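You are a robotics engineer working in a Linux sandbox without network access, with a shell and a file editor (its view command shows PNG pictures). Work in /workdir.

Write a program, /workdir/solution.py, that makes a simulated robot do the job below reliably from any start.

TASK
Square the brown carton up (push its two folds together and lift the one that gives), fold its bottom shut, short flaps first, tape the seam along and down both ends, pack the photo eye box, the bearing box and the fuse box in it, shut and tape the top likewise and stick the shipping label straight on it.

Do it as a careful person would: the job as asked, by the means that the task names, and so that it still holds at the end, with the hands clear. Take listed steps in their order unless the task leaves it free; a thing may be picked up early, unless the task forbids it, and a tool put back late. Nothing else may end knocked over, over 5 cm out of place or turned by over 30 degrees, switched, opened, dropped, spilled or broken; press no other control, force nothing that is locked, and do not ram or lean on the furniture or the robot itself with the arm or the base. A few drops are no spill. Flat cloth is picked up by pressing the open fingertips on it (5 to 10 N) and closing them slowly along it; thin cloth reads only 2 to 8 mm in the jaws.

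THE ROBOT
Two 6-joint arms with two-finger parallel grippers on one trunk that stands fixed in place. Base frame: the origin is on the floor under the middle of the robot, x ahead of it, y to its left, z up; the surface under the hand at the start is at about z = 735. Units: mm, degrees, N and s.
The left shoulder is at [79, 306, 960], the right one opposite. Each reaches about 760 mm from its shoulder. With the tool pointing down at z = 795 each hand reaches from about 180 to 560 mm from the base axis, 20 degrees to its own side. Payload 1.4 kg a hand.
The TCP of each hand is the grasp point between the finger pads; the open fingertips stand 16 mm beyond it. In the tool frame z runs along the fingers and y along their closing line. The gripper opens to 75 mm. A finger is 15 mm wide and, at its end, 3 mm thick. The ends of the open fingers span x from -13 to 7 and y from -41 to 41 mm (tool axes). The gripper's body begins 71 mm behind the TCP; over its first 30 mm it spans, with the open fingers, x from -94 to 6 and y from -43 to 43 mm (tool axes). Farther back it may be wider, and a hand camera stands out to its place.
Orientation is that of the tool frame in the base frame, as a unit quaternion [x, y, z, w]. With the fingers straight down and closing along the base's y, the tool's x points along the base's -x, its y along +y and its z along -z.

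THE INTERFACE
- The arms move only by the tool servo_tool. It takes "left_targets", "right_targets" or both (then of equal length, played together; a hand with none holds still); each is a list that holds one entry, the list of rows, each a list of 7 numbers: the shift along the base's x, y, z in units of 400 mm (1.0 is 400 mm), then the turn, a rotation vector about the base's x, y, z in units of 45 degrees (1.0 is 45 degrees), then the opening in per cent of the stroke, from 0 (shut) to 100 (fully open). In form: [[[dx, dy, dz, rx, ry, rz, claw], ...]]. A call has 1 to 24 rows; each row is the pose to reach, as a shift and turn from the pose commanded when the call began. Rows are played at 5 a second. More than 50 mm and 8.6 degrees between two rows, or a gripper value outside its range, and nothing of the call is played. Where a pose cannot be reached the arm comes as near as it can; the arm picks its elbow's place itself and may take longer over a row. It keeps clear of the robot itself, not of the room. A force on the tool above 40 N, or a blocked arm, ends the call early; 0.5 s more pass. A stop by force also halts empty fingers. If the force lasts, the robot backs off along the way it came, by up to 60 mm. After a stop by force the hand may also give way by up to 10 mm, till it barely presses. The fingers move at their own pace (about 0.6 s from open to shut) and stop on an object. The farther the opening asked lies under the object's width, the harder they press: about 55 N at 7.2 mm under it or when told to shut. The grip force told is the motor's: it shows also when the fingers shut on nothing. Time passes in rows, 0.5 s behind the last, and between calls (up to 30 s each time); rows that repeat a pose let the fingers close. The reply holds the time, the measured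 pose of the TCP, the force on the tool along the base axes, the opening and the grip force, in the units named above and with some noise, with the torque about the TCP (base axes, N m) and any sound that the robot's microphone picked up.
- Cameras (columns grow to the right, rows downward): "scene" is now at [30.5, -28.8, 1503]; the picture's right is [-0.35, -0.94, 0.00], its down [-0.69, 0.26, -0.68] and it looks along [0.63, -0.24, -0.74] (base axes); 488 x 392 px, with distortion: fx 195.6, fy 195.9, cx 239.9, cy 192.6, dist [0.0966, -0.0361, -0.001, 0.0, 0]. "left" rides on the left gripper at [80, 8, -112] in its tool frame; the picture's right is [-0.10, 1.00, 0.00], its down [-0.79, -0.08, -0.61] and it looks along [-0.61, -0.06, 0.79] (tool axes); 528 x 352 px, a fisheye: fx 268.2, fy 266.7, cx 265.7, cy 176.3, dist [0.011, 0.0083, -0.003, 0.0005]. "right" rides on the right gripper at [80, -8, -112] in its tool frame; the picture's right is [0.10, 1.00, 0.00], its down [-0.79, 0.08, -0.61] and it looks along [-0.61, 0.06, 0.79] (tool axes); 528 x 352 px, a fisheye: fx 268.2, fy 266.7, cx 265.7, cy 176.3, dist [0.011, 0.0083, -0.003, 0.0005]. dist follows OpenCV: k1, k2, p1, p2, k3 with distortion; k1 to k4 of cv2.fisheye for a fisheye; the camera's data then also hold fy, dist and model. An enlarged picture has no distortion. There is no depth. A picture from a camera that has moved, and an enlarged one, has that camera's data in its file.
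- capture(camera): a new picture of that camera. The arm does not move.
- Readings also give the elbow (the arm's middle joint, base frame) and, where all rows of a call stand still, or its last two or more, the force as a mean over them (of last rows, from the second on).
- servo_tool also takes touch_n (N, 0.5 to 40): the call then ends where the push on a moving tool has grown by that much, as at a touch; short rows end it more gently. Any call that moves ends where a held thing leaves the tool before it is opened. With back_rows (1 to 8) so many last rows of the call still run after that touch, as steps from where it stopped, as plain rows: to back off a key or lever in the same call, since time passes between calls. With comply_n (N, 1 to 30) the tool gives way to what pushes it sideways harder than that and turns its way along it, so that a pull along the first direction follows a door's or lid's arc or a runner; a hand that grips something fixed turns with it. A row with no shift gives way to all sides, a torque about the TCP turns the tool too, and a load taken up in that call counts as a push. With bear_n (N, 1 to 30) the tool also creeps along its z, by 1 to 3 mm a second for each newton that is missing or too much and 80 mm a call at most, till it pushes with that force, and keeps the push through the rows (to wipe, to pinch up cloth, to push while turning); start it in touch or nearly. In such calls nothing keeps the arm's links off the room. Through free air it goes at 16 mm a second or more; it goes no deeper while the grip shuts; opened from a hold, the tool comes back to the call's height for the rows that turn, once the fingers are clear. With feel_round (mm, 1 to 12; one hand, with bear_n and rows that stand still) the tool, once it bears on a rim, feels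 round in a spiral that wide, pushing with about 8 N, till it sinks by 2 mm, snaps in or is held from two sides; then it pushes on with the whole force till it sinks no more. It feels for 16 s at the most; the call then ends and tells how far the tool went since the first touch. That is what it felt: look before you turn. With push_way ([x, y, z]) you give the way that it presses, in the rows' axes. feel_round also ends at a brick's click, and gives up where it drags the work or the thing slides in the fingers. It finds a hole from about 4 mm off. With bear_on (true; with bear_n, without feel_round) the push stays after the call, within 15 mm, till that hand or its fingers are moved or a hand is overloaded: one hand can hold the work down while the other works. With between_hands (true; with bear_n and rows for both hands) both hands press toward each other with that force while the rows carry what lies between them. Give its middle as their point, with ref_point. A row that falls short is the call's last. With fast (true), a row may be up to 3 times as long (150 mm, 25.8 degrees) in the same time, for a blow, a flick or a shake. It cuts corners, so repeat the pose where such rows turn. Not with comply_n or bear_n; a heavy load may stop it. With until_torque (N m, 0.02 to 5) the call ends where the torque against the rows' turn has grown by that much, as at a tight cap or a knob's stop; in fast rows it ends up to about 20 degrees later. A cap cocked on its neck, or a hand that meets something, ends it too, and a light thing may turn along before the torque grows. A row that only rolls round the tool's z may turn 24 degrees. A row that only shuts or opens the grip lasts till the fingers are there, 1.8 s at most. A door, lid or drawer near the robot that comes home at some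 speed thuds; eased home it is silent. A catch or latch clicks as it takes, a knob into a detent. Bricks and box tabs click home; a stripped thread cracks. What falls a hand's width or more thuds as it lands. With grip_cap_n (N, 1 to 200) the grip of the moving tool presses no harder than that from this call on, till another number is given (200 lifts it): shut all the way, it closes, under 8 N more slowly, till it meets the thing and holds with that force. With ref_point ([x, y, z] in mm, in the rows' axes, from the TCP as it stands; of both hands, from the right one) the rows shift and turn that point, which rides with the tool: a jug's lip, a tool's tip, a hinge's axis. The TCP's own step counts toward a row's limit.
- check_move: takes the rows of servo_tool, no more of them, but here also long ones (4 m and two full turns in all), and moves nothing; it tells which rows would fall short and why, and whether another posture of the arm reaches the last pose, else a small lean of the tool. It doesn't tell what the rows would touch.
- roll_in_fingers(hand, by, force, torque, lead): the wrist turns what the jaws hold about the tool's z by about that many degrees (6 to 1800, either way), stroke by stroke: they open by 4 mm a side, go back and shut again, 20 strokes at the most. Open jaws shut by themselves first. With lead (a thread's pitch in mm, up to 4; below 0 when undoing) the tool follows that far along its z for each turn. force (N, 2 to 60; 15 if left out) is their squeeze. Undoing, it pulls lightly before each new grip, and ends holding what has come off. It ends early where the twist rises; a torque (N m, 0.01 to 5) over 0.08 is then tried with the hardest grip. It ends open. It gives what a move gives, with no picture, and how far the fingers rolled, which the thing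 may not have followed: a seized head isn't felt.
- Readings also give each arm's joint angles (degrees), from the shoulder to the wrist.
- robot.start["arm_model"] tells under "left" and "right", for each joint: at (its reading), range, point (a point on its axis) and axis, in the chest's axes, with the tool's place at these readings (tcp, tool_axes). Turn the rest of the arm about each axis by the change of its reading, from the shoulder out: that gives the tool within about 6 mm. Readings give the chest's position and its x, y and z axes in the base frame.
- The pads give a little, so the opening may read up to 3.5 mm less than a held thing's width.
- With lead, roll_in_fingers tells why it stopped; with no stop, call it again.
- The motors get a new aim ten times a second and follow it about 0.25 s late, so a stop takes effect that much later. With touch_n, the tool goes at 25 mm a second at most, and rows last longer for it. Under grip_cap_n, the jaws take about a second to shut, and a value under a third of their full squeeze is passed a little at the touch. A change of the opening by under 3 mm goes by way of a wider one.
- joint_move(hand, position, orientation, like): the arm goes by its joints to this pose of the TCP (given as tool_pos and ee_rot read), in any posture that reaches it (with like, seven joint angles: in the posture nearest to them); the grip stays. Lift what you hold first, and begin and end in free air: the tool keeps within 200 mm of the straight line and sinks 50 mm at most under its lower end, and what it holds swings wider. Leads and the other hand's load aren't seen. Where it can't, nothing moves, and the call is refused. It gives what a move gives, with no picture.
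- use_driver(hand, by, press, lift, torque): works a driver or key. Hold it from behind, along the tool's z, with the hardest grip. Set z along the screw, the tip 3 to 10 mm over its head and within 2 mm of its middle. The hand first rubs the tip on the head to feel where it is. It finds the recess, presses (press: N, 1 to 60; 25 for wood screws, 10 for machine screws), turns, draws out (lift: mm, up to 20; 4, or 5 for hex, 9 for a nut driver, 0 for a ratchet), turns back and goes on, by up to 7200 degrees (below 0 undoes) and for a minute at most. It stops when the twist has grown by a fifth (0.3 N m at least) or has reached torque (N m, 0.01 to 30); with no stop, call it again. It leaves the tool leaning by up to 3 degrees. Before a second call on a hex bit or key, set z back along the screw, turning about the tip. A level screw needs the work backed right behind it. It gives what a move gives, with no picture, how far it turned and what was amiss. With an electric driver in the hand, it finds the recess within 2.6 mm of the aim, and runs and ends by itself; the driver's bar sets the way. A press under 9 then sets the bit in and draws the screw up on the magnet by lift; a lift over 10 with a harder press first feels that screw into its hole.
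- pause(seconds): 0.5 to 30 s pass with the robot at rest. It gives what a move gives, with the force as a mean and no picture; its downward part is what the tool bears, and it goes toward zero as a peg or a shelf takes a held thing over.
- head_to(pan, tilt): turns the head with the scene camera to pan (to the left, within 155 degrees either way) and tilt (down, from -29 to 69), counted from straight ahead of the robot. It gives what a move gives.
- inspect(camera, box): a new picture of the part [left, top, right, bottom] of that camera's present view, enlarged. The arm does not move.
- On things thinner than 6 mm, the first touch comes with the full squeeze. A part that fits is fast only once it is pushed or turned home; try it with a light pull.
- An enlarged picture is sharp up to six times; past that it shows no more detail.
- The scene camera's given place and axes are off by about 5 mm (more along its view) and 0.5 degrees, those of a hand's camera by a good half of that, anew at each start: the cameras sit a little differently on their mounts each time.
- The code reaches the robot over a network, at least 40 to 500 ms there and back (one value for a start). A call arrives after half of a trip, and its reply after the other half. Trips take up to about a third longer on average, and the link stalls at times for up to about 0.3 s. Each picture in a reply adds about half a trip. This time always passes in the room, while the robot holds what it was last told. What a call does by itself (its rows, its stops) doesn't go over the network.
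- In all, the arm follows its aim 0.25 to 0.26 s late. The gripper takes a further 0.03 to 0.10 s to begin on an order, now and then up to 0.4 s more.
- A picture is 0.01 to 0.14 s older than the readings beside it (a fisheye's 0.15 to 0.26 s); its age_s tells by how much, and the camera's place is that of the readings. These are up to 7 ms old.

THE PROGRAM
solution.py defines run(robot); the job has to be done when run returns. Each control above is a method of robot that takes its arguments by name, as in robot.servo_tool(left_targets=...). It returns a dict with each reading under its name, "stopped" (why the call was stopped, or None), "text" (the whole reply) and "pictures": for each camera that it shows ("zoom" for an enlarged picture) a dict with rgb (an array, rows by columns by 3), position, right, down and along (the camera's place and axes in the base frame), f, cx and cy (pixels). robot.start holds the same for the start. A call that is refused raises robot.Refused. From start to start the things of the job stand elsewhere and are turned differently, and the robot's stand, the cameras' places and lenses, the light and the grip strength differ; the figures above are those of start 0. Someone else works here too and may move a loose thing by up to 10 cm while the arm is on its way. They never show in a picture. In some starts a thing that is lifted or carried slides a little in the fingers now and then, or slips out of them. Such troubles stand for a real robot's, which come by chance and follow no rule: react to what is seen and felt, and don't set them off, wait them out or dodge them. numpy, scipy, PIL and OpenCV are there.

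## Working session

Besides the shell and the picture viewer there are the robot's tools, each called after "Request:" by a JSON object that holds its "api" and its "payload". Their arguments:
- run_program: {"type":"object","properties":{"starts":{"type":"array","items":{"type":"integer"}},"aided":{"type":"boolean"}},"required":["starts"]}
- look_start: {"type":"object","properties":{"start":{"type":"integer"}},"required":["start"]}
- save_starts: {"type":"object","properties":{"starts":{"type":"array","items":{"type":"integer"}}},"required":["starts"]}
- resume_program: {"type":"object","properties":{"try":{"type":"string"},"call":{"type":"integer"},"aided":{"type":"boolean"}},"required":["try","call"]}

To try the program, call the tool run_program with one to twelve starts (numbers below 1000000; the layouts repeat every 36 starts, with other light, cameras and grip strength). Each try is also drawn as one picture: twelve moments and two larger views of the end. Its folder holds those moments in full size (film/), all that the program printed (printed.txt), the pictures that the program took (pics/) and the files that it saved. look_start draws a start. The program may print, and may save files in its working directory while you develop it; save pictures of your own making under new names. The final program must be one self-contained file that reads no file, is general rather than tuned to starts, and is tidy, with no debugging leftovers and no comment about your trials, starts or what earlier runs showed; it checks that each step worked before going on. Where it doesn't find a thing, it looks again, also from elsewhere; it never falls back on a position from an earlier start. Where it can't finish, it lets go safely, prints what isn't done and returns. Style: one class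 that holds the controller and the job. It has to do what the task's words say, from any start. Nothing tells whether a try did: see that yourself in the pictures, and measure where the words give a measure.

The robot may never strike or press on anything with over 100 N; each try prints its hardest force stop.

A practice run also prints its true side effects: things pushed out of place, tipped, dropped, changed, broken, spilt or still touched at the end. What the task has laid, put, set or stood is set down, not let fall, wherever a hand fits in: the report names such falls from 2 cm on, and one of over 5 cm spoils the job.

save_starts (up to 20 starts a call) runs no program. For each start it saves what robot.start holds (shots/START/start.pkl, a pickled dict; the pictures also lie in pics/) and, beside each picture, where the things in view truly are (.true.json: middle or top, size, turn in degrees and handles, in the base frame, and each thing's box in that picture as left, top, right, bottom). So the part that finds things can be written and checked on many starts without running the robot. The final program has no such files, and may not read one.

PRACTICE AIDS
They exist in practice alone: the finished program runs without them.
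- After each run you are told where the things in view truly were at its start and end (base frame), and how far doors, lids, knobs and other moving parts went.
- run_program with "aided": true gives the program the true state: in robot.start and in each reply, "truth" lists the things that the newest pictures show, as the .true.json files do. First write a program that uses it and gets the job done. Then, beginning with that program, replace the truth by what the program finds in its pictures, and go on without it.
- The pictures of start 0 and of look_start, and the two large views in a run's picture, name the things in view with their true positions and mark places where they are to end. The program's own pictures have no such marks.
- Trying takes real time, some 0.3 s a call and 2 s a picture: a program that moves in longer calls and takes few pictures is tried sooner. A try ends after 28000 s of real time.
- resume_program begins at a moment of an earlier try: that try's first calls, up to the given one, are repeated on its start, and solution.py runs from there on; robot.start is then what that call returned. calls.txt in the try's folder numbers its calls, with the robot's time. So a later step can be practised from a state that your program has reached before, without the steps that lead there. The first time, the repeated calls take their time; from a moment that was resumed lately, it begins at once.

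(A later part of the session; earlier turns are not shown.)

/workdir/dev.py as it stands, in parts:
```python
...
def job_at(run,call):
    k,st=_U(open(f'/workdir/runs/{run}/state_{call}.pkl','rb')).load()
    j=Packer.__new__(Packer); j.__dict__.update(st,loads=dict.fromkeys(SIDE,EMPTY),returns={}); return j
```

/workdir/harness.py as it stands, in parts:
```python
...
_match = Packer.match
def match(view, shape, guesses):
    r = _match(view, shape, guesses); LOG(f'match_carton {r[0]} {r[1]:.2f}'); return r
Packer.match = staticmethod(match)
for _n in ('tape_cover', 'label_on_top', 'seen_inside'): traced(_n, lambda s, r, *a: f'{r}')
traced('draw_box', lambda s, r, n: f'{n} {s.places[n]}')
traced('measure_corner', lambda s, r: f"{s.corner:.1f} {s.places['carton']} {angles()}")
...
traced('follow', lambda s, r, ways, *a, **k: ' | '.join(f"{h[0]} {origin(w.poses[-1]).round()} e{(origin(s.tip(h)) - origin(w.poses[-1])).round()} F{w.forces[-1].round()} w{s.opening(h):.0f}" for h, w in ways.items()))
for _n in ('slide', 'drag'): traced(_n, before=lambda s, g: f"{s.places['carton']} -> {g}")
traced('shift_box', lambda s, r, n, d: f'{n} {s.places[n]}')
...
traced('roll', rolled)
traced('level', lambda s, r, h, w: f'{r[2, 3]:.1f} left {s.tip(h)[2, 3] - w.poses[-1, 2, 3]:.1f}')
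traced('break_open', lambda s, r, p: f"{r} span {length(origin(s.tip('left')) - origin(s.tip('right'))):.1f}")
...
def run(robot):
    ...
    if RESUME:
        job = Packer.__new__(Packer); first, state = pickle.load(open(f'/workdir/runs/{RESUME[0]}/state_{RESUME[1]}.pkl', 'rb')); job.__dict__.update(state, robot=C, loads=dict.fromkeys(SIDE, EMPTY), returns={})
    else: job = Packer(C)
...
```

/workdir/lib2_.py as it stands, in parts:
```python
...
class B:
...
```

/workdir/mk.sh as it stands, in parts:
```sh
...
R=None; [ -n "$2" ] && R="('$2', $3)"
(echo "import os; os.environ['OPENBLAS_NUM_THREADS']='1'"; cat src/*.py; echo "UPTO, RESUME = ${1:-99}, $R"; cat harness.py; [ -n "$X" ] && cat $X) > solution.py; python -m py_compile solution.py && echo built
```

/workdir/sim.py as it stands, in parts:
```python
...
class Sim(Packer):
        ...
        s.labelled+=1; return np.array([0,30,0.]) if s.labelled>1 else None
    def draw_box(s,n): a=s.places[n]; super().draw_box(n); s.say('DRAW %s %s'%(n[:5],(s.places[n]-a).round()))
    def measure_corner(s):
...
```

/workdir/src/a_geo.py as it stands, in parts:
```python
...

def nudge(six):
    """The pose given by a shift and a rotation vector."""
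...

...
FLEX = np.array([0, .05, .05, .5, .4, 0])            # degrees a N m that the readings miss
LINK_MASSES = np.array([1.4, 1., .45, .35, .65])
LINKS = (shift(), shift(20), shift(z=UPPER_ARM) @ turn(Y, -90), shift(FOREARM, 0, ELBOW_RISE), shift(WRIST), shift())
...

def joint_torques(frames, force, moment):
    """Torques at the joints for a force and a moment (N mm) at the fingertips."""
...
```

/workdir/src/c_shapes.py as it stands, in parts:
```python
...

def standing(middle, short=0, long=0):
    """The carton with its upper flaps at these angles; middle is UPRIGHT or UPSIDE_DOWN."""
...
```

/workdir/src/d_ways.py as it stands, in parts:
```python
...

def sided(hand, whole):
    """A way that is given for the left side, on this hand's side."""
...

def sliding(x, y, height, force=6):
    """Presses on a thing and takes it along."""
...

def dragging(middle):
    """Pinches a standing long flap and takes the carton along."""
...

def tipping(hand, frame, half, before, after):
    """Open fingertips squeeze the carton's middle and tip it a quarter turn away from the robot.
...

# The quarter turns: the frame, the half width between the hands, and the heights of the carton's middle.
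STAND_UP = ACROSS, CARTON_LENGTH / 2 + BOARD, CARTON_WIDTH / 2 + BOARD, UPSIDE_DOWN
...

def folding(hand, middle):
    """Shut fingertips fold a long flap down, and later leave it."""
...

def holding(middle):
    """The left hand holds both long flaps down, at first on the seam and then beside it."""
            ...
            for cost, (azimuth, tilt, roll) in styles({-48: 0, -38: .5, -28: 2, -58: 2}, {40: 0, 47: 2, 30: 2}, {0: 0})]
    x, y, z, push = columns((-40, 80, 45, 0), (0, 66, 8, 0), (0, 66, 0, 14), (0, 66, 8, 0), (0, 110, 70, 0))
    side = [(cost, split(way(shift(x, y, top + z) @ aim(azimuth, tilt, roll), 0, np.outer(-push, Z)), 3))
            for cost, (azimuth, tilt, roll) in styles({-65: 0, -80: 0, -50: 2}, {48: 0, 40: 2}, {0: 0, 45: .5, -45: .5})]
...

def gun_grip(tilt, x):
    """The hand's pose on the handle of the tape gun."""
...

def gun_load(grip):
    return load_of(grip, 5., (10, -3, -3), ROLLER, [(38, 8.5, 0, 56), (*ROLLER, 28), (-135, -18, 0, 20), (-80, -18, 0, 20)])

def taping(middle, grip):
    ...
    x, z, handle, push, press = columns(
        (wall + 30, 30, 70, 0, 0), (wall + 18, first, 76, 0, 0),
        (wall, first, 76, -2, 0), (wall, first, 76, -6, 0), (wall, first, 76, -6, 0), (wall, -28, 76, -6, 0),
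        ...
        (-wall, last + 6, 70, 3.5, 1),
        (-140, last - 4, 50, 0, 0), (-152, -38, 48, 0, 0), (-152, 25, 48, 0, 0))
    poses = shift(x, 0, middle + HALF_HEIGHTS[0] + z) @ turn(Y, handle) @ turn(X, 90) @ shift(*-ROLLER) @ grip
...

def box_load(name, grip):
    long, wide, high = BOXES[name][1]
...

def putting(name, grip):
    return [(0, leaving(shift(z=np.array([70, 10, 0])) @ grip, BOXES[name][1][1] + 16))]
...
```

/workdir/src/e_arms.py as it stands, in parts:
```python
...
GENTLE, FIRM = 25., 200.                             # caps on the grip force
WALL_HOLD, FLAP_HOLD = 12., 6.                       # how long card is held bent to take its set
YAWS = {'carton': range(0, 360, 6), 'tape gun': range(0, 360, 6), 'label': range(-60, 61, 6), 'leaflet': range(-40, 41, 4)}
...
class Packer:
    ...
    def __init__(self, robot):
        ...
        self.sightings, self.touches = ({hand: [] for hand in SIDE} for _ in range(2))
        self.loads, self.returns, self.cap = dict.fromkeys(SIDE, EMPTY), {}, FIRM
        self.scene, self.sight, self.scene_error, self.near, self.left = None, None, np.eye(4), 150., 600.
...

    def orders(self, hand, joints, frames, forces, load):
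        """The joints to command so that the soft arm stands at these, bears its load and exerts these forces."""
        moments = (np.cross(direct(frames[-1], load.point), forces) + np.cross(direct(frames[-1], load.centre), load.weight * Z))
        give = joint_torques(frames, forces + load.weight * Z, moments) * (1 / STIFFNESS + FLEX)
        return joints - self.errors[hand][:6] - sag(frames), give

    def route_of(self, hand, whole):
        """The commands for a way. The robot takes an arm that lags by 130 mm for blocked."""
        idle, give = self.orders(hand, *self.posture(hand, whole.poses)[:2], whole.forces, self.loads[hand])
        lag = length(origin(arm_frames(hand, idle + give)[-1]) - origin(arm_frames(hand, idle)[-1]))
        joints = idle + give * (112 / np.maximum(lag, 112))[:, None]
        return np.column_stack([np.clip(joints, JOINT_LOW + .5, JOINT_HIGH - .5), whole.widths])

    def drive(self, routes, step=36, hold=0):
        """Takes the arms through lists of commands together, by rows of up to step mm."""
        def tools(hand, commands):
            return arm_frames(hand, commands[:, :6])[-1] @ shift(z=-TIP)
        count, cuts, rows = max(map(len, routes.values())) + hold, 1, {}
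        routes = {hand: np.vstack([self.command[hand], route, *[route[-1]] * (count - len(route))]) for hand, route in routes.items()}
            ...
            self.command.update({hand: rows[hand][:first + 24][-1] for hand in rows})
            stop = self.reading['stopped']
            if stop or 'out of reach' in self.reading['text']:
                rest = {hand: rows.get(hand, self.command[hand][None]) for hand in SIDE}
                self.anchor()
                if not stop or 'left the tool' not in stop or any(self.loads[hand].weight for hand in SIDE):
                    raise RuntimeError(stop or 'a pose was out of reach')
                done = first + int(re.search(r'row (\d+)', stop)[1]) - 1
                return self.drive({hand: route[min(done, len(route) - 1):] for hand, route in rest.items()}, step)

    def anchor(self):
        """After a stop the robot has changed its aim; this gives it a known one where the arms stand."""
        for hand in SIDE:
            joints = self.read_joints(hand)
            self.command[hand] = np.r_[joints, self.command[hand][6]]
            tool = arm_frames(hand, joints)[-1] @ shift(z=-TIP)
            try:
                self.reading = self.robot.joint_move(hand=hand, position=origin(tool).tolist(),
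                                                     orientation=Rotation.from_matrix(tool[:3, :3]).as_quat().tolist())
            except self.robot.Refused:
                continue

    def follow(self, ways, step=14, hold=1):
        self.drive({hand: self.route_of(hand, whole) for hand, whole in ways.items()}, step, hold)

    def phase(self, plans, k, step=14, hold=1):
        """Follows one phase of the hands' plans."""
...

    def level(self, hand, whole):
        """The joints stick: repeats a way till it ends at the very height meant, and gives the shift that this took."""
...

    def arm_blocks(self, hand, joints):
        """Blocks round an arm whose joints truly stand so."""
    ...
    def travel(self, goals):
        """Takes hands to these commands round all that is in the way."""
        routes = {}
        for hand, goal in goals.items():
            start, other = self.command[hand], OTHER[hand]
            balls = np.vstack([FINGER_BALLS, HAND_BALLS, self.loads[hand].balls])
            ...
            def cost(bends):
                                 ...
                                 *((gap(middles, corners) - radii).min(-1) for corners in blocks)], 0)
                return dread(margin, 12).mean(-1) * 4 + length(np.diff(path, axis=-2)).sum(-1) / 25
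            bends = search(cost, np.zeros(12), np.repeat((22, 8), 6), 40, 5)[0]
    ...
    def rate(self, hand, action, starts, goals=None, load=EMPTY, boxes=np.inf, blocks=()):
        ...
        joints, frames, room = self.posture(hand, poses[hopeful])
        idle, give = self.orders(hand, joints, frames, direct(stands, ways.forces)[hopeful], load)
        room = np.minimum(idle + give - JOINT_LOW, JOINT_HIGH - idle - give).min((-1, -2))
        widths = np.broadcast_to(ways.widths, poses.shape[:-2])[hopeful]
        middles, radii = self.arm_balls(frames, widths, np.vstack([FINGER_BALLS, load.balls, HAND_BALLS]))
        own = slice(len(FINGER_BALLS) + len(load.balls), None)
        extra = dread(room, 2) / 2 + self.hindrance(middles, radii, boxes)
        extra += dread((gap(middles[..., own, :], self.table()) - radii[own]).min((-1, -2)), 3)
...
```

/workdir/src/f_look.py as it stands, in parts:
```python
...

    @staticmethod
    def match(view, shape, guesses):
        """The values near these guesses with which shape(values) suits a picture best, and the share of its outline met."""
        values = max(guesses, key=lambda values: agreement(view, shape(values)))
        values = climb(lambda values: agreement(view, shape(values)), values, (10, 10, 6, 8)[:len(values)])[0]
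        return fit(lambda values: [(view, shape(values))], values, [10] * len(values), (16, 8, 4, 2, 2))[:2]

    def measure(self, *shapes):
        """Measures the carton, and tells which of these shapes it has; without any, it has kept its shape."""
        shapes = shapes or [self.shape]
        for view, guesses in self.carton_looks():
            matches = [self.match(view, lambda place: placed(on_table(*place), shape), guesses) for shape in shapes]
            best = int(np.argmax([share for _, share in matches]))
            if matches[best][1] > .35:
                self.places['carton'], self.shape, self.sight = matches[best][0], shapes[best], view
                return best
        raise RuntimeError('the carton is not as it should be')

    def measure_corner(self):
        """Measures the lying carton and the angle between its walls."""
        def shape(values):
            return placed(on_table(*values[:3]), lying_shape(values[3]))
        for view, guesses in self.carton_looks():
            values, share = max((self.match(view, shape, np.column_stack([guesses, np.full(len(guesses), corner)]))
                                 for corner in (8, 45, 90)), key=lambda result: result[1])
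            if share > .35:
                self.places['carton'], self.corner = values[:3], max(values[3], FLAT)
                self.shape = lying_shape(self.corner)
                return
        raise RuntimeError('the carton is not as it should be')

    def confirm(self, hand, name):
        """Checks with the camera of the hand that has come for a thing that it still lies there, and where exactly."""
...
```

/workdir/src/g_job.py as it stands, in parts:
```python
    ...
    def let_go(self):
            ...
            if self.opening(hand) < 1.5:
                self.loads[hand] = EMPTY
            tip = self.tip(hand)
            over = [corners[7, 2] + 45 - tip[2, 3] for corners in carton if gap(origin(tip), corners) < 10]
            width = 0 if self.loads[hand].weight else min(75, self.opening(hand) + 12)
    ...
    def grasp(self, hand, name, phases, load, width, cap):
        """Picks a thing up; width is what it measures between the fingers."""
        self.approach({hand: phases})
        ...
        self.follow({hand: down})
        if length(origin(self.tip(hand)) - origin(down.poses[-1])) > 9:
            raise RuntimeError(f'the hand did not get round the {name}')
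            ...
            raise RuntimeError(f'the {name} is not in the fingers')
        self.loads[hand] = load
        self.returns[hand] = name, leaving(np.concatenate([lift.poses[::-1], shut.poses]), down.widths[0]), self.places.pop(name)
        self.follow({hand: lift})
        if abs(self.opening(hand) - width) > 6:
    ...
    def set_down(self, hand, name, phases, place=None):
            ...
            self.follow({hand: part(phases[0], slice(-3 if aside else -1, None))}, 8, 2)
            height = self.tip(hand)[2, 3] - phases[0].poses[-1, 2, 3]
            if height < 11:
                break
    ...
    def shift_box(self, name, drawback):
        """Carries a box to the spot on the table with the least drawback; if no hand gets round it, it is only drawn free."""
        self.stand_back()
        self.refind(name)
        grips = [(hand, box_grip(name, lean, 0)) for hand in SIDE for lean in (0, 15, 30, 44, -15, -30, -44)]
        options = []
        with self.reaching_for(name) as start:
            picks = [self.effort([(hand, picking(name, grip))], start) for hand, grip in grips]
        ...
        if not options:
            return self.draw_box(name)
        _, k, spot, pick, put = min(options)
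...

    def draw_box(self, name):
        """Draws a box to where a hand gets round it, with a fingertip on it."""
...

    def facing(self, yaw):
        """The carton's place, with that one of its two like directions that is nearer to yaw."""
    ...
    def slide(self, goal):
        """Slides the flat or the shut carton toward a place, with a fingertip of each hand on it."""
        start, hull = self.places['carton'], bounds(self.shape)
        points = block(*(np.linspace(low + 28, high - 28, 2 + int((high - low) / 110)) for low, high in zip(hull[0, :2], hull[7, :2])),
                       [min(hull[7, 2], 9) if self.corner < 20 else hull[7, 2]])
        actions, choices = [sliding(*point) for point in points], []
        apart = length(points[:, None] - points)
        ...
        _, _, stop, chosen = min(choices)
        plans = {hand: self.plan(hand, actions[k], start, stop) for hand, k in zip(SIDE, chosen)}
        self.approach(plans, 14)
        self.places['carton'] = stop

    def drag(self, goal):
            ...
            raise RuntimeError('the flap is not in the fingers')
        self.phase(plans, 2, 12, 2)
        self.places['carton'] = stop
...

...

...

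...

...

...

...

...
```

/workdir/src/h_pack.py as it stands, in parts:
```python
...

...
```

```bash
cd /workdir && rm -rf src_040 && cp -r src src_040 && cat > ed.py <<'EOF'
import sys
def sub(f, a, b, n=1):
    p='/workdir/'+(f if '.' in f else [x for x in ['src/'+y for y in sorted(__import__('os').listdir('/workdir/src'))] if x[4]==f][0])
    s=open(p).read()
    if s.count(a)!=n: print('!!',f,s.count(a),repr(a[:70])); return
    open(p,'w').write(s.replace(a,b))
def swap(f, start, end, new):
    """replace from start marker up to (not including) end marker"""
    p='/workdir/'+(f if '.' in f else [x for x in ['src/'+y for y in sorted(__import__('os').listdir('/workdir/src'))] if x[4]==f][0])
    s=open(p).read()
    if s.count(start)!=1: print('!!',f,s.count(start),repr(start[:70])); return
    i=s.index(start); j=s.index(end,i+len(start)) if end else len(s)
    open(p,'w').write(s[:i]+new+s[j:])
EOF
cat > e1.py <<'EOF'
from ed import *
# ---- geometry
swap('a','def joint_torques','def sag','''def levers(frames):
    """The axes of the joints, and how far the fingertips move for a radian of each."""
    axes = np.stack([direct(frame, axis) for frame, axis in zip(frames, JOINT_AXES)], -2)
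    return axes, np.cross(axes, np.stack([origin(frames[6]) - origin(frame) for frame in frames[:6]], -2))


''')
sub('a','def nudge(six):','''def shear(degrees):
    return np.array([[1, sin(degrees), 0, 0], [0, cos(degrees), 0, 0], [0, 0, 1, 0], [0, 0, 0, 1]])


def nudge(six):''')
sub('a',"LINK_MASSES =","MOST_LAG = 102.                                      # an arm that lags much more is taken for blocked\nLINK_MASSES =")
swap('c','def standing','ON_END','''def standing(middle, short=0, long=(0, 0)):
    """The carton with its upper flaps at these angles, the left long one first; middle is UPRIGHT or UPSIDE_DOWN."""
    return placed(shift(z=middle), carton_shape(90, (long[1], short, long[0], short), [90 * (middle == UPRIGHT)] * 4))


SHUT, SPRUNG = 90, 48                                # angles of a flap that is held down and of one let go again
''')
# ---- ways
sub('d','def sided(hand, whole):','''def urged(whole, force):
    """A way with a force against friction added where it takes a thing along."""
    steps = np.diff(origin(whole.poses), axis=0) * (np.diff(whole.shares) > 0)[:, None]
    return whole._replace(forces=whole.forces + force * np.vstack([0 * Z, steps / (length(steps)[:, None] + 1e-9)]))


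def sided(hand, whole):''')
swap('d','def sliding','def dragging','''def sliding(x, y):
    """Presses on the folded carton and takes it along."""
    rise, push, shares = columns((50, 0, 0), (5, 0, 0), (0, 2, 0), (0, 6, 0), *((0, 6, k / 6) for k in range(1, 7)),
                                 (0, 6, 1), (0, 6, 1), (3, 0, 1), (50, 0, 1))
    return touching(vectors(x, y, 9 + rise), np.outer(-push, Z), shares)


''')
swap('d','def tipping','# The quarter turns','''def tipping(hand, frame, half, before, after, quarters=1):
    """Open fingertips squeeze the carton's middle, take it along and tip it away from the robot, by a quarter turn or none.

    half is its half width between the hands, before and after are the heights of its middle.
    """
    angles = np.linspace(0, 90, 13)
    heights = 9 + before * cos(angles) + after * sin(angles) if quarters else before + 0 * angles
    out, up, angle, push = columns((45, before + 45, 15, 0), (18, before, 0, 0), (2, before, 0, 0), (1, before, 0, 7),
                                   *((1, height, .92 * a, 7) for a, height in zip(angles, heights)),
                                   (1, after, 83, 7), (1, after, 83, 0), (30, after + 5, 70, 0), (50, after + 70, 55, 0))
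    forces = vectors(0, -push, .7 * quarters * (push > 0))
    shares = np.r_[[0] * 4, angles / 90, [1] * 4]
    action = []
    for cost, (cone, first, roll) in styles({34: 0, 44: 1, 54: 4}, dict.fromkeys((30, 15, 45, 60, 0), 0), {90: 0, -90: 0}):
        poses = shift(0, half + out, up) @ turn(Y, first + (angle if quarters else 45)) @ aim(cone - 90, 90, roll)
        action.append((cost, split(moved(frame, sided(hand, way(poses, 48, forces, shares))), 2, 4, 18)))
    return action


''')
swap('d','def folding','def holding','''def folding(hand, middle, rest=0):
    """Shut fingertips fold a long flap down from where it rests, and later leave it.

    They push just as hard as it resists; otherwise they would slide down to its hinge.
    """
    angle, radius, off = columns((0, 85, 50), (0, 55, 10), *((a, 55, 3) for a in (0, 7, 14, 22, 30, 40, 40, 50, 60, 70, 80)),
                                 (90, 53, 2), (60, 55, 12), (30, 70, 40))
    push = np.interp(angle - min(rest, SPRUNG), (0, 20, 50, 90), (0, 8.2, 7.8, 7.2)) * (off < 5)
    y, z, inward = flap_point(CARTON_WIDTH / 2, middle + HALF_HEIGHTS[0], angle, radius, off)
    return [(cost, split(sided(hand, way(shift(0, y, z) @ aim(azimuth - 90, tilt, roll), 0, inward * push[:, None])), 2, 14))
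            for cost, (azimuth, tilt, roll) in styles({0: 0, 20: .5, -20: .5, 40: 2}, {38: 0, 50: 1}, {90: 0, -90: 0})]


''')
sub('d','''    x, y, z, push = columns((-40, 80, 45, 0), (0, 66, 8, 0), (0, 66, 0, 14), (0, 66, 8, 0), (0, 110, 70, 0))
    side = [(cost, split(way(shift(x, y, top + z) @ aim(azimuth, tilt, roll), 0, np.outer(-push, Z)), 3))''',
'''    x, y, z, push = columns((-40, 75, 45, 0), (0, 57, 10, 0), (0, 57, 0, 2.5), (0, 57, 0, 2.5), (0, 57, 0, 14),
                            (0, 57, 8, 0), (0, 110, 70, 0))
    side = [(cost, split(way(shift(x, y, top + z) @ aim(azimuth, tilt, roll), 0, np.outer(-push, Z)), 5))''')
swap('d','def gun_grip','def gun_load','''def gun_grip(tilt, x, side=0):
    """The hand's pose on the handle of the tape gun. If it leans to the side, the gun turns with it as the fingers shut."""
    return shift(x, -18, -2) @ turn(X, -side) @ aim(0, tilt) @ shift(z=TIP)


''')
sub('d',"return load_of(grip, 5., (10, -3, -3)","return load_of(grip, 4.5, (10, -3, -3)")
sub('d',"(wall + 30, 30, 70, 0, 0), (wall + 18, first, 76, 0, 0),","(wall + 24, 25, 70, 0, 0), (wall + 14, first, 76, 0, 0),")
sub('d',"(-140, last - 4, 50, 0, 0), (-152, -38, 48, 0, 0), (-152, 25, 48, 0, 0))","(-140, last - 4, 52, 0, 0), (-150, -38, 51, 0, 0), (-150, 25, 51, 0, 0))")
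sub('d','def putting(name, grip):','''def pushing(name, direction):
    """Open fingertips push a box at the middle of a side."""
    half = BOXES[name][1][direction // 90 % 2] / 2
    back, up, shares = columns((19, 85, 0), (19, 11, 0), *((6, 11, k / 6) for k in range(7)), (19, 11, 1), (19, 85, 1))
    return [(cost, [way(turn(Z, direction) @ shift(-half - back, 0, up) @ turn(X, side) @ aim(0, *style), 22, shares=shares)])
            for cost, (side, style) in styles({0: 0, 22: 1, -22: 1}, {(25, 0): 0, (42, 0): 0, (5, 180): 0, (25, 180): 0})]


def putting(name, grip):''')
# ---- arms
swap('e','    def orders','    def drive','''    def orders(self, hand, joints, frames, forces, load):
        """The joints to command so that the soft arm stands at these, bears its load and exerts these forces.

        Also gives the lag that this would take; beyond MOST_LAG the forces are cut down.
        """
        axes, sweeps = levers(frames)
        moments = np.cross(direct(frames[6], load.point), forces) + np.cross(direct(frames[6], load.centre), load.weight * Z)
        torques = (sweeps * (forces + load.weight * Z)[..., None, :] + axes * moments[..., None, :]).sum(-1) / 1000
        give = torques * (1 / STIFFNESS + FLEX)
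        lag = length((np.radians(give)[..., None] * sweeps).sum(-2))
        return joints - self.errors[hand][:6] - sag(frames) + give * (MOST_LAG / np.maximum(lag, MOST_LAG))[..., None], lag

    def route_of(self, hand, whole):
        """The commands for a way."""
        joints = self.orders(hand, *self.posture(hand, whole.poses)[:2], whole.forces, self.loads[hand])[0]
        return np.column_stack([np.clip(joints, JOINT_LOW + .5, JOINT_HIGH - .5), whole.widths])

''')
swap('e',"            stop = self.reading['stopped']","    def follow",'''            stop = self.reading['stopped']
            shortfalls = [float(far) for far in re.findall(r'short by ([\\d.]+) mm', self.reading['text'])]
            self.adrift |= set(re.findall(r'(left|right) hand out of reach', self.reading['text']))
            if stop or max(shortfalls, default=0) > 12:
                rest = {hand: rows.get(hand, self.command[hand][None]) for hand in SIDE}
                self.command = {hand: np.r_[self.read_joints(hand), self.command[hand][6]] for hand in SIDE}
                self.adrift = set(SIDE)
                self.anchor(SIDE)
                if not stop or 'left the tool' not in stop or any(self.loads[hand].weight for hand in SIDE):
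                    raise RuntimeError(stop or 'a pose was out of reach')
                done = first + int(re.search(r'row (\\d+)', stop)[1]) - 1
                return self.drive({hand: route[min(done, len(route) - 1):] for hand, route in rest.items()}, step)

    def anchor(self, hands):
        """After a stop or a shortfall the robot has changed its aim; this gives it a known one where the arms stand."""
        for hand in sorted(self.adrift & set(hands)):
            joints = self.read_joints(hand)
            tool = arm_frames(hand, joints)[6] @ shift(z=-TIP)
            with suppress(self.robot.Refused):
                self.reading = self.robot.joint_move(hand=hand, position=origin(tool).tolist(),
                                                     orientation=Rotation.from_matrix(tool[:3, :3]).as_quat().tolist())
                self.command[hand] = np.r_[joints, self.command[hand][6]]
                self.adrift.remove(hand)

''')
swap('e','    def level','    def arm_blocks','''    def miss(self, hand, whole):
        """How far the hand, or the point that its load presses with, is from the end of a way."""
        point = self.loads[hand].point[None]
        return (carry(self.tip(hand), point) - carry(whole.poses[-1], point))[0]

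    def trim(self, hand, whole, axes, within):
        """The joints stick: repeats a way till it ends where it should along these axes. Gives the shift that this took."""
        offset = 0 * Z
        for _ in range(6):
            self.follow({hand: moved(shift(*offset), whole)}, 6)
            miss = self.miss(hand, whole) * axes
            if length(miss) < within:
                break
            offset = np.clip(offset - .9 * miss, -8 * within, 8 * within)
        return shift(*offset)

''')
sub('e','''        routes = {}
        for hand, goal in goals.items():''','''        routes = {}
        self.anchor(goals)
        for hand, goal in goals.items():''')
sub('e','''                return dread(margin, 12).mean(-1) * 4 + length(np.diff(path, axis=-2)).sum(-1) / 25''',
'''                singular = dread(path[..., 2] - 26, 7) + dread(84 - abs(path[..., 4]), 5)
                return (dread(margin, 12) + singular).mean(-1) * 4 + length(np.diff(path, axis=-2)).sum(-1) / 25''')
sub('e','''        idle, give = self.orders(hand, joints, frames, direct(stands, ways.forces)[hopeful], load)
        room = np.minimum(idle + give - JOINT_LOW, JOINT_HIGH - idle - give).min((-1, -2))
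''','''        orders, lag = self.orders(hand, joints, frames, direct(stands, ways.forces)[hopeful], load)
        room = np.minimum(orders - JOINT_LOW, JOINT_HIGH - orders).min((-1, -2))
''')
sub('e',"extra = dread(room, 2) / 2 + self.hindrance(middles, radii, boxes)","extra = dread(room, 2) / 2 + np.maximum(lag.max(-1) - MOST_LAG, 0) / 6 + self.hindrance(middles, radii, boxes)")
sub('e',"WALL_HOLD, FLAP_HOLD = 12., 6. ","WALL_HOLD, FLAP_HOLD = 17., 7. ")
sub('e',"self.loads, self.returns, self.cap = dict.fromkeys(SIDE, EMPTY), {}, FIRM","self.loads, self.returns, self.homes, self.cap = dict.fromkeys(SIDE, EMPTY), {}, {}, FIRM\n        self.adrift, self.laid = set(), set()       # hands whose aim is not known; phases of the taping that are done")
# ---- looking
swap('f','    @staticmethod\n    def match','    def confirm','''    @staticmethod
    def match(view, shape, guesses, angle):
        """The place and angle near these with which shape(values) suits a picture best, and the share of its outline met."""
        values = max(([*guess, angle] for guess in guesses), key=lambda values: agreement(view, shape(values)))
        values = climb(lambda values: agreement(view, shape(values)), values, (10, 10, 6, 8))[0]
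        return fit(lambda values: [(view, shape(values))], values, [10] * 4, (16, 8, 4, 2, 2))[:2]

    def measure(self, *shapes):
        """Measures the carton, which may be askew, and tells which of these shapes it has; without any, it has kept its own."""
        shapes = shapes or [self.shape]
        for view, guesses in self.carton_looks():
            matches = [self.match(view, lambda values: placed(on_table(*values[:3]) @ shear(values[3]), shape), guesses, 0)
                       for shape in shapes]
            best = int(np.argmax([share for _, share in matches]))
            if matches[best][1] > .35:
                self.places['carton'], self.shape, self.sight = matches[best][0][:3], shapes[best], view
                return best
        raise RuntimeError('the carton is not as it should be')

    def measure_corner(self):
        """Measures the lying carton and the angle between its walls."""
        def shape(values):
            return placed(on_table(*values[:3]), lying_shape(values[3]))
        for view, guesses in self.carton_looks():
            values, share = max((self.match(view, shape, guesses, corner) for corner in (8, 45, 90)), key=lambda pair: pair[1])
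            if share > .35:
                self.places['carton'], self.corner = values[:3], max(values[3], FLAT)
                self.shape = lying_shape(self.corner)
                return
        raise RuntimeError('the carton is not as it should be')

''')
# ---- handling
sub('g','''        if length(origin(self.tip(hand)) - origin(down.poses[-1])) > 9:''','''        if length(self.miss(hand, down)) > 9:''')
sub('g','''        self.loads[hand] = load
        self.returns[hand] = name, leaving(np.concatenate([lift.poses[::-1], shut.poses]), down.widths[0]), self.places.pop(name)
''','''        place = self.places.pop(name)
        home = self.homes.setdefault(name, place)
        back = on_table(*home) @ inverse(on_table(*place)) @ np.concatenate([lift.poses[::-1], shut.poses])
        self.loads[hand], self.returns[hand] = load, (name, leaving(back, down.widths[0]), home)
''')
sub('g','''"""Picks a thing up; width is what it measures between the fingers."""''','''"""Picks a thing up; width is what it measures between the fingers. Its home is kept till it is set down."""''')
sub('g',"            height = self.tip(hand)[2, 3] - phases[0].poses[-1, 2, 3]\n","            height = self.tip(hand)[2, 3] - meant[0].poses[-1, 2, 3]\n")
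sub('g','''        self.loads[hand] = EMPTY
        if place is not None:''','''        self.loads[hand] = EMPTY
        del self.homes[name]
        if place is not None:''')
sub('g',"it is only drawn free.","it is only pushed free.")
sub('g',"return self.draw_box(name)","return self.push_box(name)")
swap('g','    def draw_box','    def facing','''    def push_box(self, name):
        """Pushes a box to where a hand gets round it."""
        options = []
        with self.reaching_for(name) as start:
            for direction in range(0, 360, 90):
                spots = start + np.outer(range(30, 151, 20), (cos(start[2] + direction), sin(start[2] + direction), 0))
                picks = [self.effort([(hand, picking(name, grip))], spots) for hand, grip in box_grips(name)]
                gains = (np.min(picks, 0).clip(0, 30) + length(spots - start) / 40
                         + self.clutter(name, between(start, spots, (.4, .7, 1))))
                for hand in SIDE:
                    costs = gains + self.effort([(hand, pushing(name, direction))], start, spots)
                    options.append((costs.min() + self.doubt * self.random.random(), hand, direction, spots[costs.argmin()]))
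            _, hand, direction, spot = min(options)
            phases = self.plan(hand, pushing(name, direction), start, spot)
        self.approach({hand: [urged(phases[0], 1)]}, 12)
        self.places[name] = spot

''')
sub('g',"""        grips = [(hand, box_grip(name, lean, 0)) for hand in SIDE for lean in (0, 15, 30, 44, -15, -30, -44)]
        options = []
""","""        grips, options = box_grips(name), []
""")
sub('d','def box_load(name, grip):','''def box_grips(name):
    return [(hand, box_grip(name, lean, 0)) for hand in SIDE for lean in (0, 15, 30, 44, -15, -30, -44)]


def box_load(name, grip):''')
sub('g','''"""Slides the flat or the shut carton toward a place, with a fingertip of each hand on it."""''','''"""Slides the folded carton toward a place, with a fingertip of each hand on it."""''')
sub('g','''        points = block(*(np.linspace(low + 28, high - 28, 2 + int((high - low) / 110)) for low, high in zip(hull[0, :2], hull[7, :2])),
                       [min(hull[7, 2], 9) if self.corner < 20 else hull[7, 2]])
        actions, choices = [sliding(*point) for point in points], []''','''        points = block(np.linspace(hull[0, 0] + 28, hull[7, 0] - 28, 5), np.linspace(hull[0, 1] + 28, hull[7, 1] - 28, 4), [0])
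        actions, choices = [sliding(x, y) for x, y, _ in points], []''')
sub('g','''        plans = {hand: self.plan(hand, actions[k], start, stop) for hand, k in zip(SIDE, chosen)}
        self.approach(plans, 14)
''','''        self.approach({hand: [urged(*self.plan(hand, actions[k], start, stop), 2.3)] for hand, k in zip(SIDE, chosen)}, 14)
''')
sub('g',"        self.phase(plans, 2, 12, 2)\n        self.places['carton'] = stop","        self.follow({hand: urged(plans[hand][2], 1.5)}, 12, 2)\n        self.places['carton'] = stop")
sub('g','    def bring(self','''    def shove(self, goal):
        """Takes the carton toward a place between both hands, whatever its flaps are like."""
        start = self.places['carton']
        motion = shift(), CARTON_WIDTH / 2 + BOARD, self.middle, self.middle, 0
        shares = np.array((1, .75, .5, .3)) * min(1, 35 / (abs(goal[2] - start[2]) + .1))
        stops = start + np.outer(shares, goal - start)
        self.squeeze(motion, stops[np.argmin(self.effort(self.both(tipping, *motion), start, stops) - 16 * shares)], self.shape)

    def squeeze(self, motion, goal, shape):
        """Both hands squeeze the carton, carry out a motion that leaves it at goal in this shape, and let go."""
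        plans = {hand: self.plan(hand, action, self.places['carton'], goal) for hand, action in self.both(tipping, *motion)}
        self.approach(plans)
        self.phase(plans, 1, 8, 2)
        if self.span() < 2 * motion[1] - 25:
            raise RuntimeError('the carton is not between the hands')
        self.follow({hand: urged(phases[2], shape is self.shape) for hand, phases in plans.items()}, 15)
        self.places['carton'], self.shape = goal, shape
        self.phase(plans, 3, 12, 0)

    def bring(self''')
sub('g',"""            self.measure()
        raise RuntimeError('the carton does not go where it is needed')
""","""            self.measure()
""")
swap('g',"        plans = {hand: self.plan(hand, action, start, goal) for hand, action in works}","        if self.measure(later, earlier)","        self.squeeze(motion, goal, later)\n")
sub('g','    def square_up(self):','''    def clear_table(self):
        """Takes the boxes to the left, where the standing carton will not shut them in."""
        for name in [*BOXES] * 2:
            if name not in self.places or self.places[name][1] < 0:
                self.shift_box(name, lambda spots: dread(spots[:, 1] - 20, 35))

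    def square_up(self):''')
sub('g',"rise = self.level('right', plans['right'][2])","rise = self.trim('right', plans['right'][2], Z, .9)")
sub('g',"standing(UPSIDE_DOWN, 90, 90)","standing(UPSIDE_DOWN, SHUT, (SHUT, SHUT))")
sub('g',"self.measure(standing(self.middle, 90), standing(self.middle))","self.measure(standing(self.middle, SHUT), standing(self.middle))")
swap('g','    def choose_gun_grip','    def roll(self','''    def choose_gun_grip(self):
        """The hand's pose on the gun, and the phases of taking it."""
        options = list(styles({33: 0, 27: 1, 40: 2, 47: 6}, {-45: 0, -65: 3, -90: 8}, {0: 0, 7: 2, 14: 5}))
        action = [(cost, taking(shift(z=GUN_REST) @ gun_grip(*style), 52, 100)) for cost, style in options]
        with self.reaching_for('tape gun') as place:
            best = self.choose(self.rate('right', action, place))
            return gun_grip(*options[best][1][:2]), self.plan('right', [action[best]], place)

    def tape_shut(self):
        """Folds the long flaps, holds them with the left hand and tapes them with the right."""
        self.facing(0)
        states = [*itertools.product((0, SPRUNG), repeat=2), (SHUT, SHUT)] if self.doubt else [(0, 0)]
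        rests = states[self.measure(*(standing(self.middle, SHUT, state) for state in states))]
        self.stand_back(PARKED, ['right'])
        self.refind('tape gun')
        grip, _ = self.choose_gun_grip()
        seam, side = holding(self.middle)
        folds = [(hand, folding(hand, self.middle, rest)) for hand, rest in zip(SIDE, rests)]
        works = folds + [('left', seam), ('left', side), ('right', taping(self.middle, grip), gun_load(grip))]
        self.bring(self.needs(works + self.both(tipping, *LAY_ON_END) * (self.middle == UPSIDE_DOWN)), 10,
                   self.shove if any(rests) else self.drag)
        seam, side = self.plan('left', seam), self.plan('left', side)
        self.fold_long_flaps({hand: self.plan(hand, action) for hand, action in folds}, seam[0])
        grip, pick = self.choose_gun_grip()
        self.grasp('right', 'tape gun', pick, gun_load(grip), 22, FIRM)
        self.roll_tape(self.plan('right', taping(self.middle, grip), load=self.loads['right']), seam, side)
        self.stand_back(hands=['left'])
        self.set_down('right', *self.returns['right'])
        self.measure()
        if self.tape_cover() < .8:
            raise RuntimeError('the seam is not taped')
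        self.laid = set()

    def fold_long_flaps(self, plans, hold):
        """Both hands fold a flap; then the left one goes on to hold both down."""
        self.approach(plans)
        self.phase(plans, 1, 9, 2)
        if max(length(self.miss(hand, plans[hand][1])) for hand in SIDE) > 18:
            raise RuntimeError('the long flaps do not shut')
        self.shape = standing(self.middle, SHUT, (SHUT, SHUT))
        self.reading = self.robot.pause(seconds=8.)
        self.follow({'left': chain([plans['left'][2], hold])}, 15, 2)
        if abs(self.miss('left', hold)[2] - 3) > 8:
            raise RuntimeError('the long flaps do not lie flat')
        self.phase({'right': plans['right']}, 2, 22, 0)

    def roll_tape(self, tape, seam, side):
        """Runs the gun over the carton; the left hand gives way once the tape holds the flaps."""
        self.approach({'right': tape})
        tape[1] = moved(self.trim('right', part(tape[0], [-1]), 1, 4), tape[1])
        for k, hold in enumerate((seam[0], seam[0], side[0], side[0]), 1):
            if k == 3:
                self.follow({'left': chain([seam[1], hold])}, 15)
            if length(self.miss('left', hold)) > 25:
                raise RuntimeError('the left hand has slipped off the carton')
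            if 'rip' in self.roll(tape[k], hold):
                self.laid.add(k)
            if k not in self.laid:
                raise RuntimeError('the tape does not run')
        any('snap' in self.roll(part(tape[5], [k]), side[0]) for k in range(len(tape[5].poses)))
        self.follow({'right': tape[6], 'left': side[1]}, 20)

''')
sub('h',"self.bring(needs, 0, self.slide)","self.bring(needs, 0, self.shove)")
sub('h',"pinning(options[0][3] @ shift(y=-30))[::4])], places)","pinning(options[0][3] @ shift(y=-30))[::4])], places)")
sub('h',"('locate the hands', self.calibrate), ('square the carton up', self.square_up),\n                ","('locate the hands', self.calibrate), ('make room', self.clear_table),\n                ('square the carton up', self.square_up), ")
EOF
python e1.py; grep -n "standing(" src/*.py | grep -v "def standing" | cut -c1-170
```

```text
src/g_job.py:285:        self.tip_over(STAND_UP, lying_shape(self.corner), standing(UPSIDE_DOWN), self.needs(self.both(creasing, UPSIDE_DOWN)))
src/g_job.py:289:        self.tip_over(LAY_ON_END, standing(UPSIDE_DOWN, SHUT, (SHUT, SHUT)), ON_END, self.needs(self.both(tipping, *SET_UPRIGHT)))
src/g_job.py:292:        self.tip_over(SET_UPRIGHT, ON_END, standing(UPRIGHT), lambda places, boxes: 0)
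src/g_job.py:305:        if self.measure(standing(self.middle, SHUT), standing(self.middle)):
src/g_job.py:320:        rests = states[self.measure(*(standing(self.middle, SHUT, state) for state in states))]
src/g_job.py:347:        self.shape = standing(self.middle, SHUT, (SHUT, SHUT))
```

```bash
cd /workdir && cat > e2.py <<'EOF'
from ed import *
sub('g',"""        self.squeeze(motion, stops[np.argmin(self.effort(self.both(tipping, *motion), start, stops) - 16 * shares)], self.shape)
""","""        stop = stops[np.argmin(self.effort(self.both(tipping, *motion), start, stops) - 16 * shares)]
        self.squeeze(motion, stop, self.shape, friction=1)
""")
sub('g',"def squeeze(self, motion, goal, shape):","def squeeze(self, motion, goal, shape, friction=0):")
sub('g',"urged(phases[2], shape is self.shape)","urged(phases[2], friction)")
sub('sim.py',"def draw_box(s,n): a=s.places[n]; super().draw_box(n); s.say('DRAW %s %s'%(n[:5],(s.places[n]-a).round()))","def push_box(s,n): a=s.places[n]; super().push_box(n); s.say('PUSH %s %s'%(n[:5],(s.places[n]-a).round()))\n    def shove(s,g): super().shove(g); s.say('shove %s'%s.places['carton'].round())")
sub('harness.py',"traced('draw_box'","traced('push_box'")
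sub('harness.py',"""def match(view, shape, guesses):
    r = _match(view, shape, guesses);""","""def match(*a):
    r = _match(*a);""")
sub('harness.py',"for _n in ('slide', 'drag')","for _n in ('slide', 'drag', 'shove')")
sub('harness.py',"traced('level', lambda s, r, h, w: f'{r[2, 3]:.1f} left {s.tip(h)[2, 3] - w.poses[-1, 2, 3]:.1f}')","""traced('trim', lambda s, r, h, w, *a: f'{origin(r)} left {s.miss(h, w)}')
def in_hand(s, *a):
    s.reading = s.robot.pause(seconds=.5); view = s.hand_view('right'); load = s.loads['right']; grip = s.grip_
    gun = s.tip('right') @ inverse(grip)
    six, share, _ = fit(lambda six: [(view, placed(gun @ nudge(six), GUN))], np.zeros(6), (5, 1.5, 5, 2, 4, 1), (20, 12, 8, 4, 2, 2))
    pickle.dump((dict(view, tints={}), gun), open(f'gun_{C.n}.pkl', 'wb'))
    t = [t for t in C.now if t['name'] == 'red tape gun']
    return f"in hand {six} {share:.2f} est {origin(gun)} true {t and (t[0]['centre'], t[0]['tilt'])} q {s.read_joints('right')} lag {s.command['right'][:6] - s.read_joints('right')}"
_choose = Packer.choose_gun_grip
def choose(s):
    r = _choose(s); s.grip_ = r[0]; LOG(f'gun grip {origin(r[0])} tilt {bearing(-r[0][2, 2], r[0][0, 2]):.0f}'); return r
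Packer.choose_gun_grip = choose
traced('roll_tape', in_hand, in_hand)""")
sub('harness.py',"job.__dict__.update(state, robot=C, loads=dict.fromkeys(SIDE, EMPTY), returns={})","job.__dict__.update(state, robot=C, loads=dict.fromkeys(SIDE, EMPTY), returns={}, homes={}, adrift=set(), laid=set()); first += first >= 2 and RESUME[0] < '042'")
sub('dev.py',"loads=dict.fromkeys(SIDE,EMPTY),returns={}","loads=dict.fromkeys(SIDE,EMPTY),returns={},homes={},adrift=set(),laid=set()")
EOF
python e2.py; (python sim.py "[28,3,27]" 1 > /tmp/s1.txt 2>&1 &  python sim.py "[4,16,11]" 1 > /tmp/s2.txt 2>&1; wait); sleep 20; cut -c1-200 /tmp/s1.txt /tmp/s2.txt
```

```text
28 find the things         0.0s
28 locate the hands        0.1s views 8 8
28 make room               0.0s
28 square the carton up   15.6s l0 r0 slide [369. -80. -93.] l2 r3
28 stand it bottom up      2.5s l0 r0 tip [369. -80. -93.]
28 fold the short flaps o  1.4s l0 r0
28 fold the long flaps an  9.4s r0 r1 drag [411. -88.   6.] l2 l1 l0 r1 r0 r1
28 lay it on end           3.5s l0 r0 tip [411. -88.   6.]
28 set it upright          1.1s l1 r0 tip [411. -88.   6.]
28 bring it within reach  17.5s r0 drag [ 379. -104.   22.]
28 pack the photo eye box  1.5s l3 PUSH photo [ -3. -30.   0.] BOX photo [490.  69. -95.] l10 l0 BOX photo [353. 100. -21.] r0 r2
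28 pack the bearing box    0.4s l1 l3
28 pack the fuse box       0.4s l0 l2
28 fold the short flaps o  2.5s r0 drag [ 382. -104. -111.] l0 r0
28 fold the long flaps an  4.6s r0 r0 drag [392. -40.  21.] l1 l2 l0 r1 r0 r4
28 lay the label on        4.8s l0 r2 shove [391. -39. -13.] l2 r0
28 press the label on      0.1s r0
28 done worst 10 rows 1333
 3 find the things         0.0s
 3 locate the hands        0.1s views 8 8
 3 make room               0.7s r2 r0 r2 r0 r2 r0 l3 l0 BOX photo [388. 180. -77.] l0 l0 r0 r0 r0 r0 l0 l0 BOX beari [493. 180.  16.]
 3 square the carton up   12.7s l1 r0 slide [ 426. -175.  -91.] l4 r9
 3 stand it bottom up      1.9s l0 r1 tip [ 426. -175.  -91.]
 3 fold the short flaps o  1.2s l0 r1
 3 fold the long flaps an  8.4s r2 r2 drag [ 426. -123.    0.] l2 l1 l0 r1 r2 r1
 3 lay it on end           2.6s l0 r0 tip [ 426. -123.    0.]
 3 set it upright          1.0s l1 r0 tip [ 426. -123.    0.]
 3 bring it within reach  19.6s l9 l0 BOX fuse  [348. 270.  74.] r0 drag [419.   7.   0.]
 3 pack the photo eye box  1.4s l0 l0 l1 l2 l1 l0 l2 l2 BOX photo [ 387. -172.  -26.] r0 r3
 3 pack the bearing box    0.4s l2 l3
 3 pack the fuse box       0.4s l0 l1
 3 fold the short flaps o  2.3s r1 drag [ 417.    7. -110.] l0 r0
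 3 fold the long flaps an  4.2s r2 r0 drag [410. -48.  18.] l2 l1 l0 r1 r2 r8
 3 lay the label on        4.2s l0 r0 shove [425. -94.  -0.] l1 r0
 3 press the label on      0.1s r0
3 done worst 9 rows 1496
27 find the things         0.0s
27 locate the hands        0.1s views 8 8
27 make room               0.6s l0 l0 l0 l0 l0 l0 r0 r0 BOX photo [376. 175.   4.] r0 r0 r3 r0 r3 r0 BOX beari [ 263.  159. -207.]
27 square the carton up   14.1s l5 r0 slide [ 316. -202.  -90.] l14 r12
27 stand it bottom up      2.1s l0 r2 tip [ 316. -202.  -90.]
27 fold the short flaps o  1.4s l0 r1
27 fold the long flaps an 11.2s r0 l4 drag [ 351. -189.  -65.] r14 drag [ 433. -161.   -6.] l4 l1 l1 r1 r0 r2
27 lay it on end           3.0s l0 r0 tip [ 339. -204.   -2.]
27 set it upright          1.1s l2 r0 tip [ 339. -204.   -2.]
27 bring it within reach  16.6s r0 drag [ 302. -146.   -0.]
27 pack the photo eye box  0.4s l0 l4
27 pack the bearing box    0.4s l0 l3
27 pack the fuse box       0.4s r0 r1
27 fold the short flaps o  2.6s r0 drag [ 317. -146.  -77.] l0 r0
27 fold the long flaps an  4.2s r0 r2 drag [ 452. -160.    2.] l5 l3 l0 r1 r0 r5
27 lay the label on        2.3s l0 r0
27 press the label on      0.1s r0
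27 done worst 14 rows 1376
 4 find the things         0.0s
 4 locate the hands        0.1s views 8 8
 4 make room               0.4s l0 l0 l0 l0 r0 r1 r0 r2 BOX photo [483. 176. 324.]
 4 square the carton up   30.0s l0 l0 r0 r0 BOX beari [711. 219.  -6.] l0 l0 l0 l0 l0 l0 l0 l0 BOX photo [484. 228. 408.] l0 l0 l0 l0 l0 l0 l0 l0 BOX photo [484. 228. 342.] l0 r0 slide [501. -90. -90.
 4 stand it bottom up      2.1s l1 r0 tip [501. -90. -90.]
 4 fold the short flaps o  1.1s l0 r1
 4 fold the long flaps an  7.6s r7 r2 drag [ 475. -162.   -9.] l6 l3 l2 r1 r7 r12
 4 lay it on end           2.5s l0 r0 tip [ 513. -151.   -3.]
 4 set it upright          1.0s l0 r0 tip [ 513. -151.   -3.]
 4 bring it within reach  11.3s r0 drag [ 502. -238.    0.]
 4 pack the photo eye box  1.4s l0 l0 l0 l0 l0 l0 l0 l0 BOX photo [465.  10. -33.] r0 r3
 4 pack the bearing box    0.8s l0 l0 BOX beari [476.  12. -32.] r0 r4
4 FAIL pack the fuse box the left hand has no way there l0 PUSH fuse  [ 25. -17.   0.] BOX fuse  [666.  96.  56.] l0 PUSH fuse  [ 25. -17.   0.] BOX fuse  [691.  79.  56.] l1 PUSH fuse  [ 25. -17.   0
16 find the things         0.0s
16 locate the hands        0.0s views 8 8
16 make room               0.7s l0 l0 l0 l0 r0 r0 l0 l0 BOX photo [287. 164.  71.] r0 r0 r0 r0 r1 r0 r1 r0 BOX beari [516. 162.  50.]
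16 square the carton up   13.9s l0 r0 slide [ 331. -133.  -91.] l4 r7
16 stand it bottom up      2.3s l0 r1 tip [ 331. -133.  -91.]
16 fold the short flaps o  1.4s l0 r1
16 fold the long flaps an 13.7s r0 l0 l0 l0 l1 l0 l0 r0 r0 BOX fuse  [ 299. -415. -310.] r1 drag [331.  -1.  23.] l0 l1 l0 r1 r0 r2
16 lay it on end           3.5s l3 r0 tip [332.   0.   2.]
16 set it upright          1.2s l1 r0 tip [332.   0.   2.]
16 bring it within reach  10.5s
16 pack the photo eye box  0.3s l6 l4
16 pack the bearing box    0.4s l1 l3
16 pack the fuse box       0.4s r0 r1
16 fold the short flaps o  2.4s r0 drag [ 325.    0. -108.] l0 r0
16 fold the long flaps an  4.4s r0 r0 drag [339.  14.  32.] l2 l1 l0 r1 r0 r4
16 lay the label on        2.3s r0 l0
16 press the label on      0.1s l0
16 done worst 7 rows 1344
11 find the things         0.0s
11 locate the hands        0.1s views 8 8
11 make room               0.4s r0 r0 r1 r0 r4 r0 r8 r0 BOX beari [323. 213.  87.]
11 square the carton up   26.7s l0 l0 l0 l0 r0 r0 l0 l0 BOX fuse  [497. 208.  46.] l1 l0 l1 l0 l1 l0 l1 l0 BOX photo [ 402.  147. -124.] l0 l0 l0 l0 l0 l0 r1 r0 BOX photo [ 402.  147. -124.] l6 r11
11 stand it bottom up      2.1s l0 r2 tip [ 370. -177.  -83.]
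11 fold the short flaps o  1.3s l0 r1
11 fold the long flaps an 12.5s r2 l3 drag [ 387. -160.  -58.] r5 drag [ 431. -117.   -0.] l2 l1 l0 r1 r2 r1
11 lay it on end           2.9s l0 r0 tip [ 431. -117.   -0.]
11 set it upright          0.9s l4 r0 tip [ 431. -117.   -0.]
11 bring it within reach  16.4s r0 drag [348. -63.  -1.]
11 pack the photo eye box  0.4s l0 l3
11 pack the bearing box    0.4s l0 l3
11 pack the fuse box       0.4s l0 l1
11 fold the short flaps o  2.7s r0 drag [360. -62. -66.] l0 r0
11 fold the long flaps an  4.1s r2 r1 drag [ 460. -141.    4.] l4 l3 l0 r1 r2 r3
11 lay the label on        2.5s l0 r0
11 press the label on      0.1s r0
11 done worst 11 rows 1474
```

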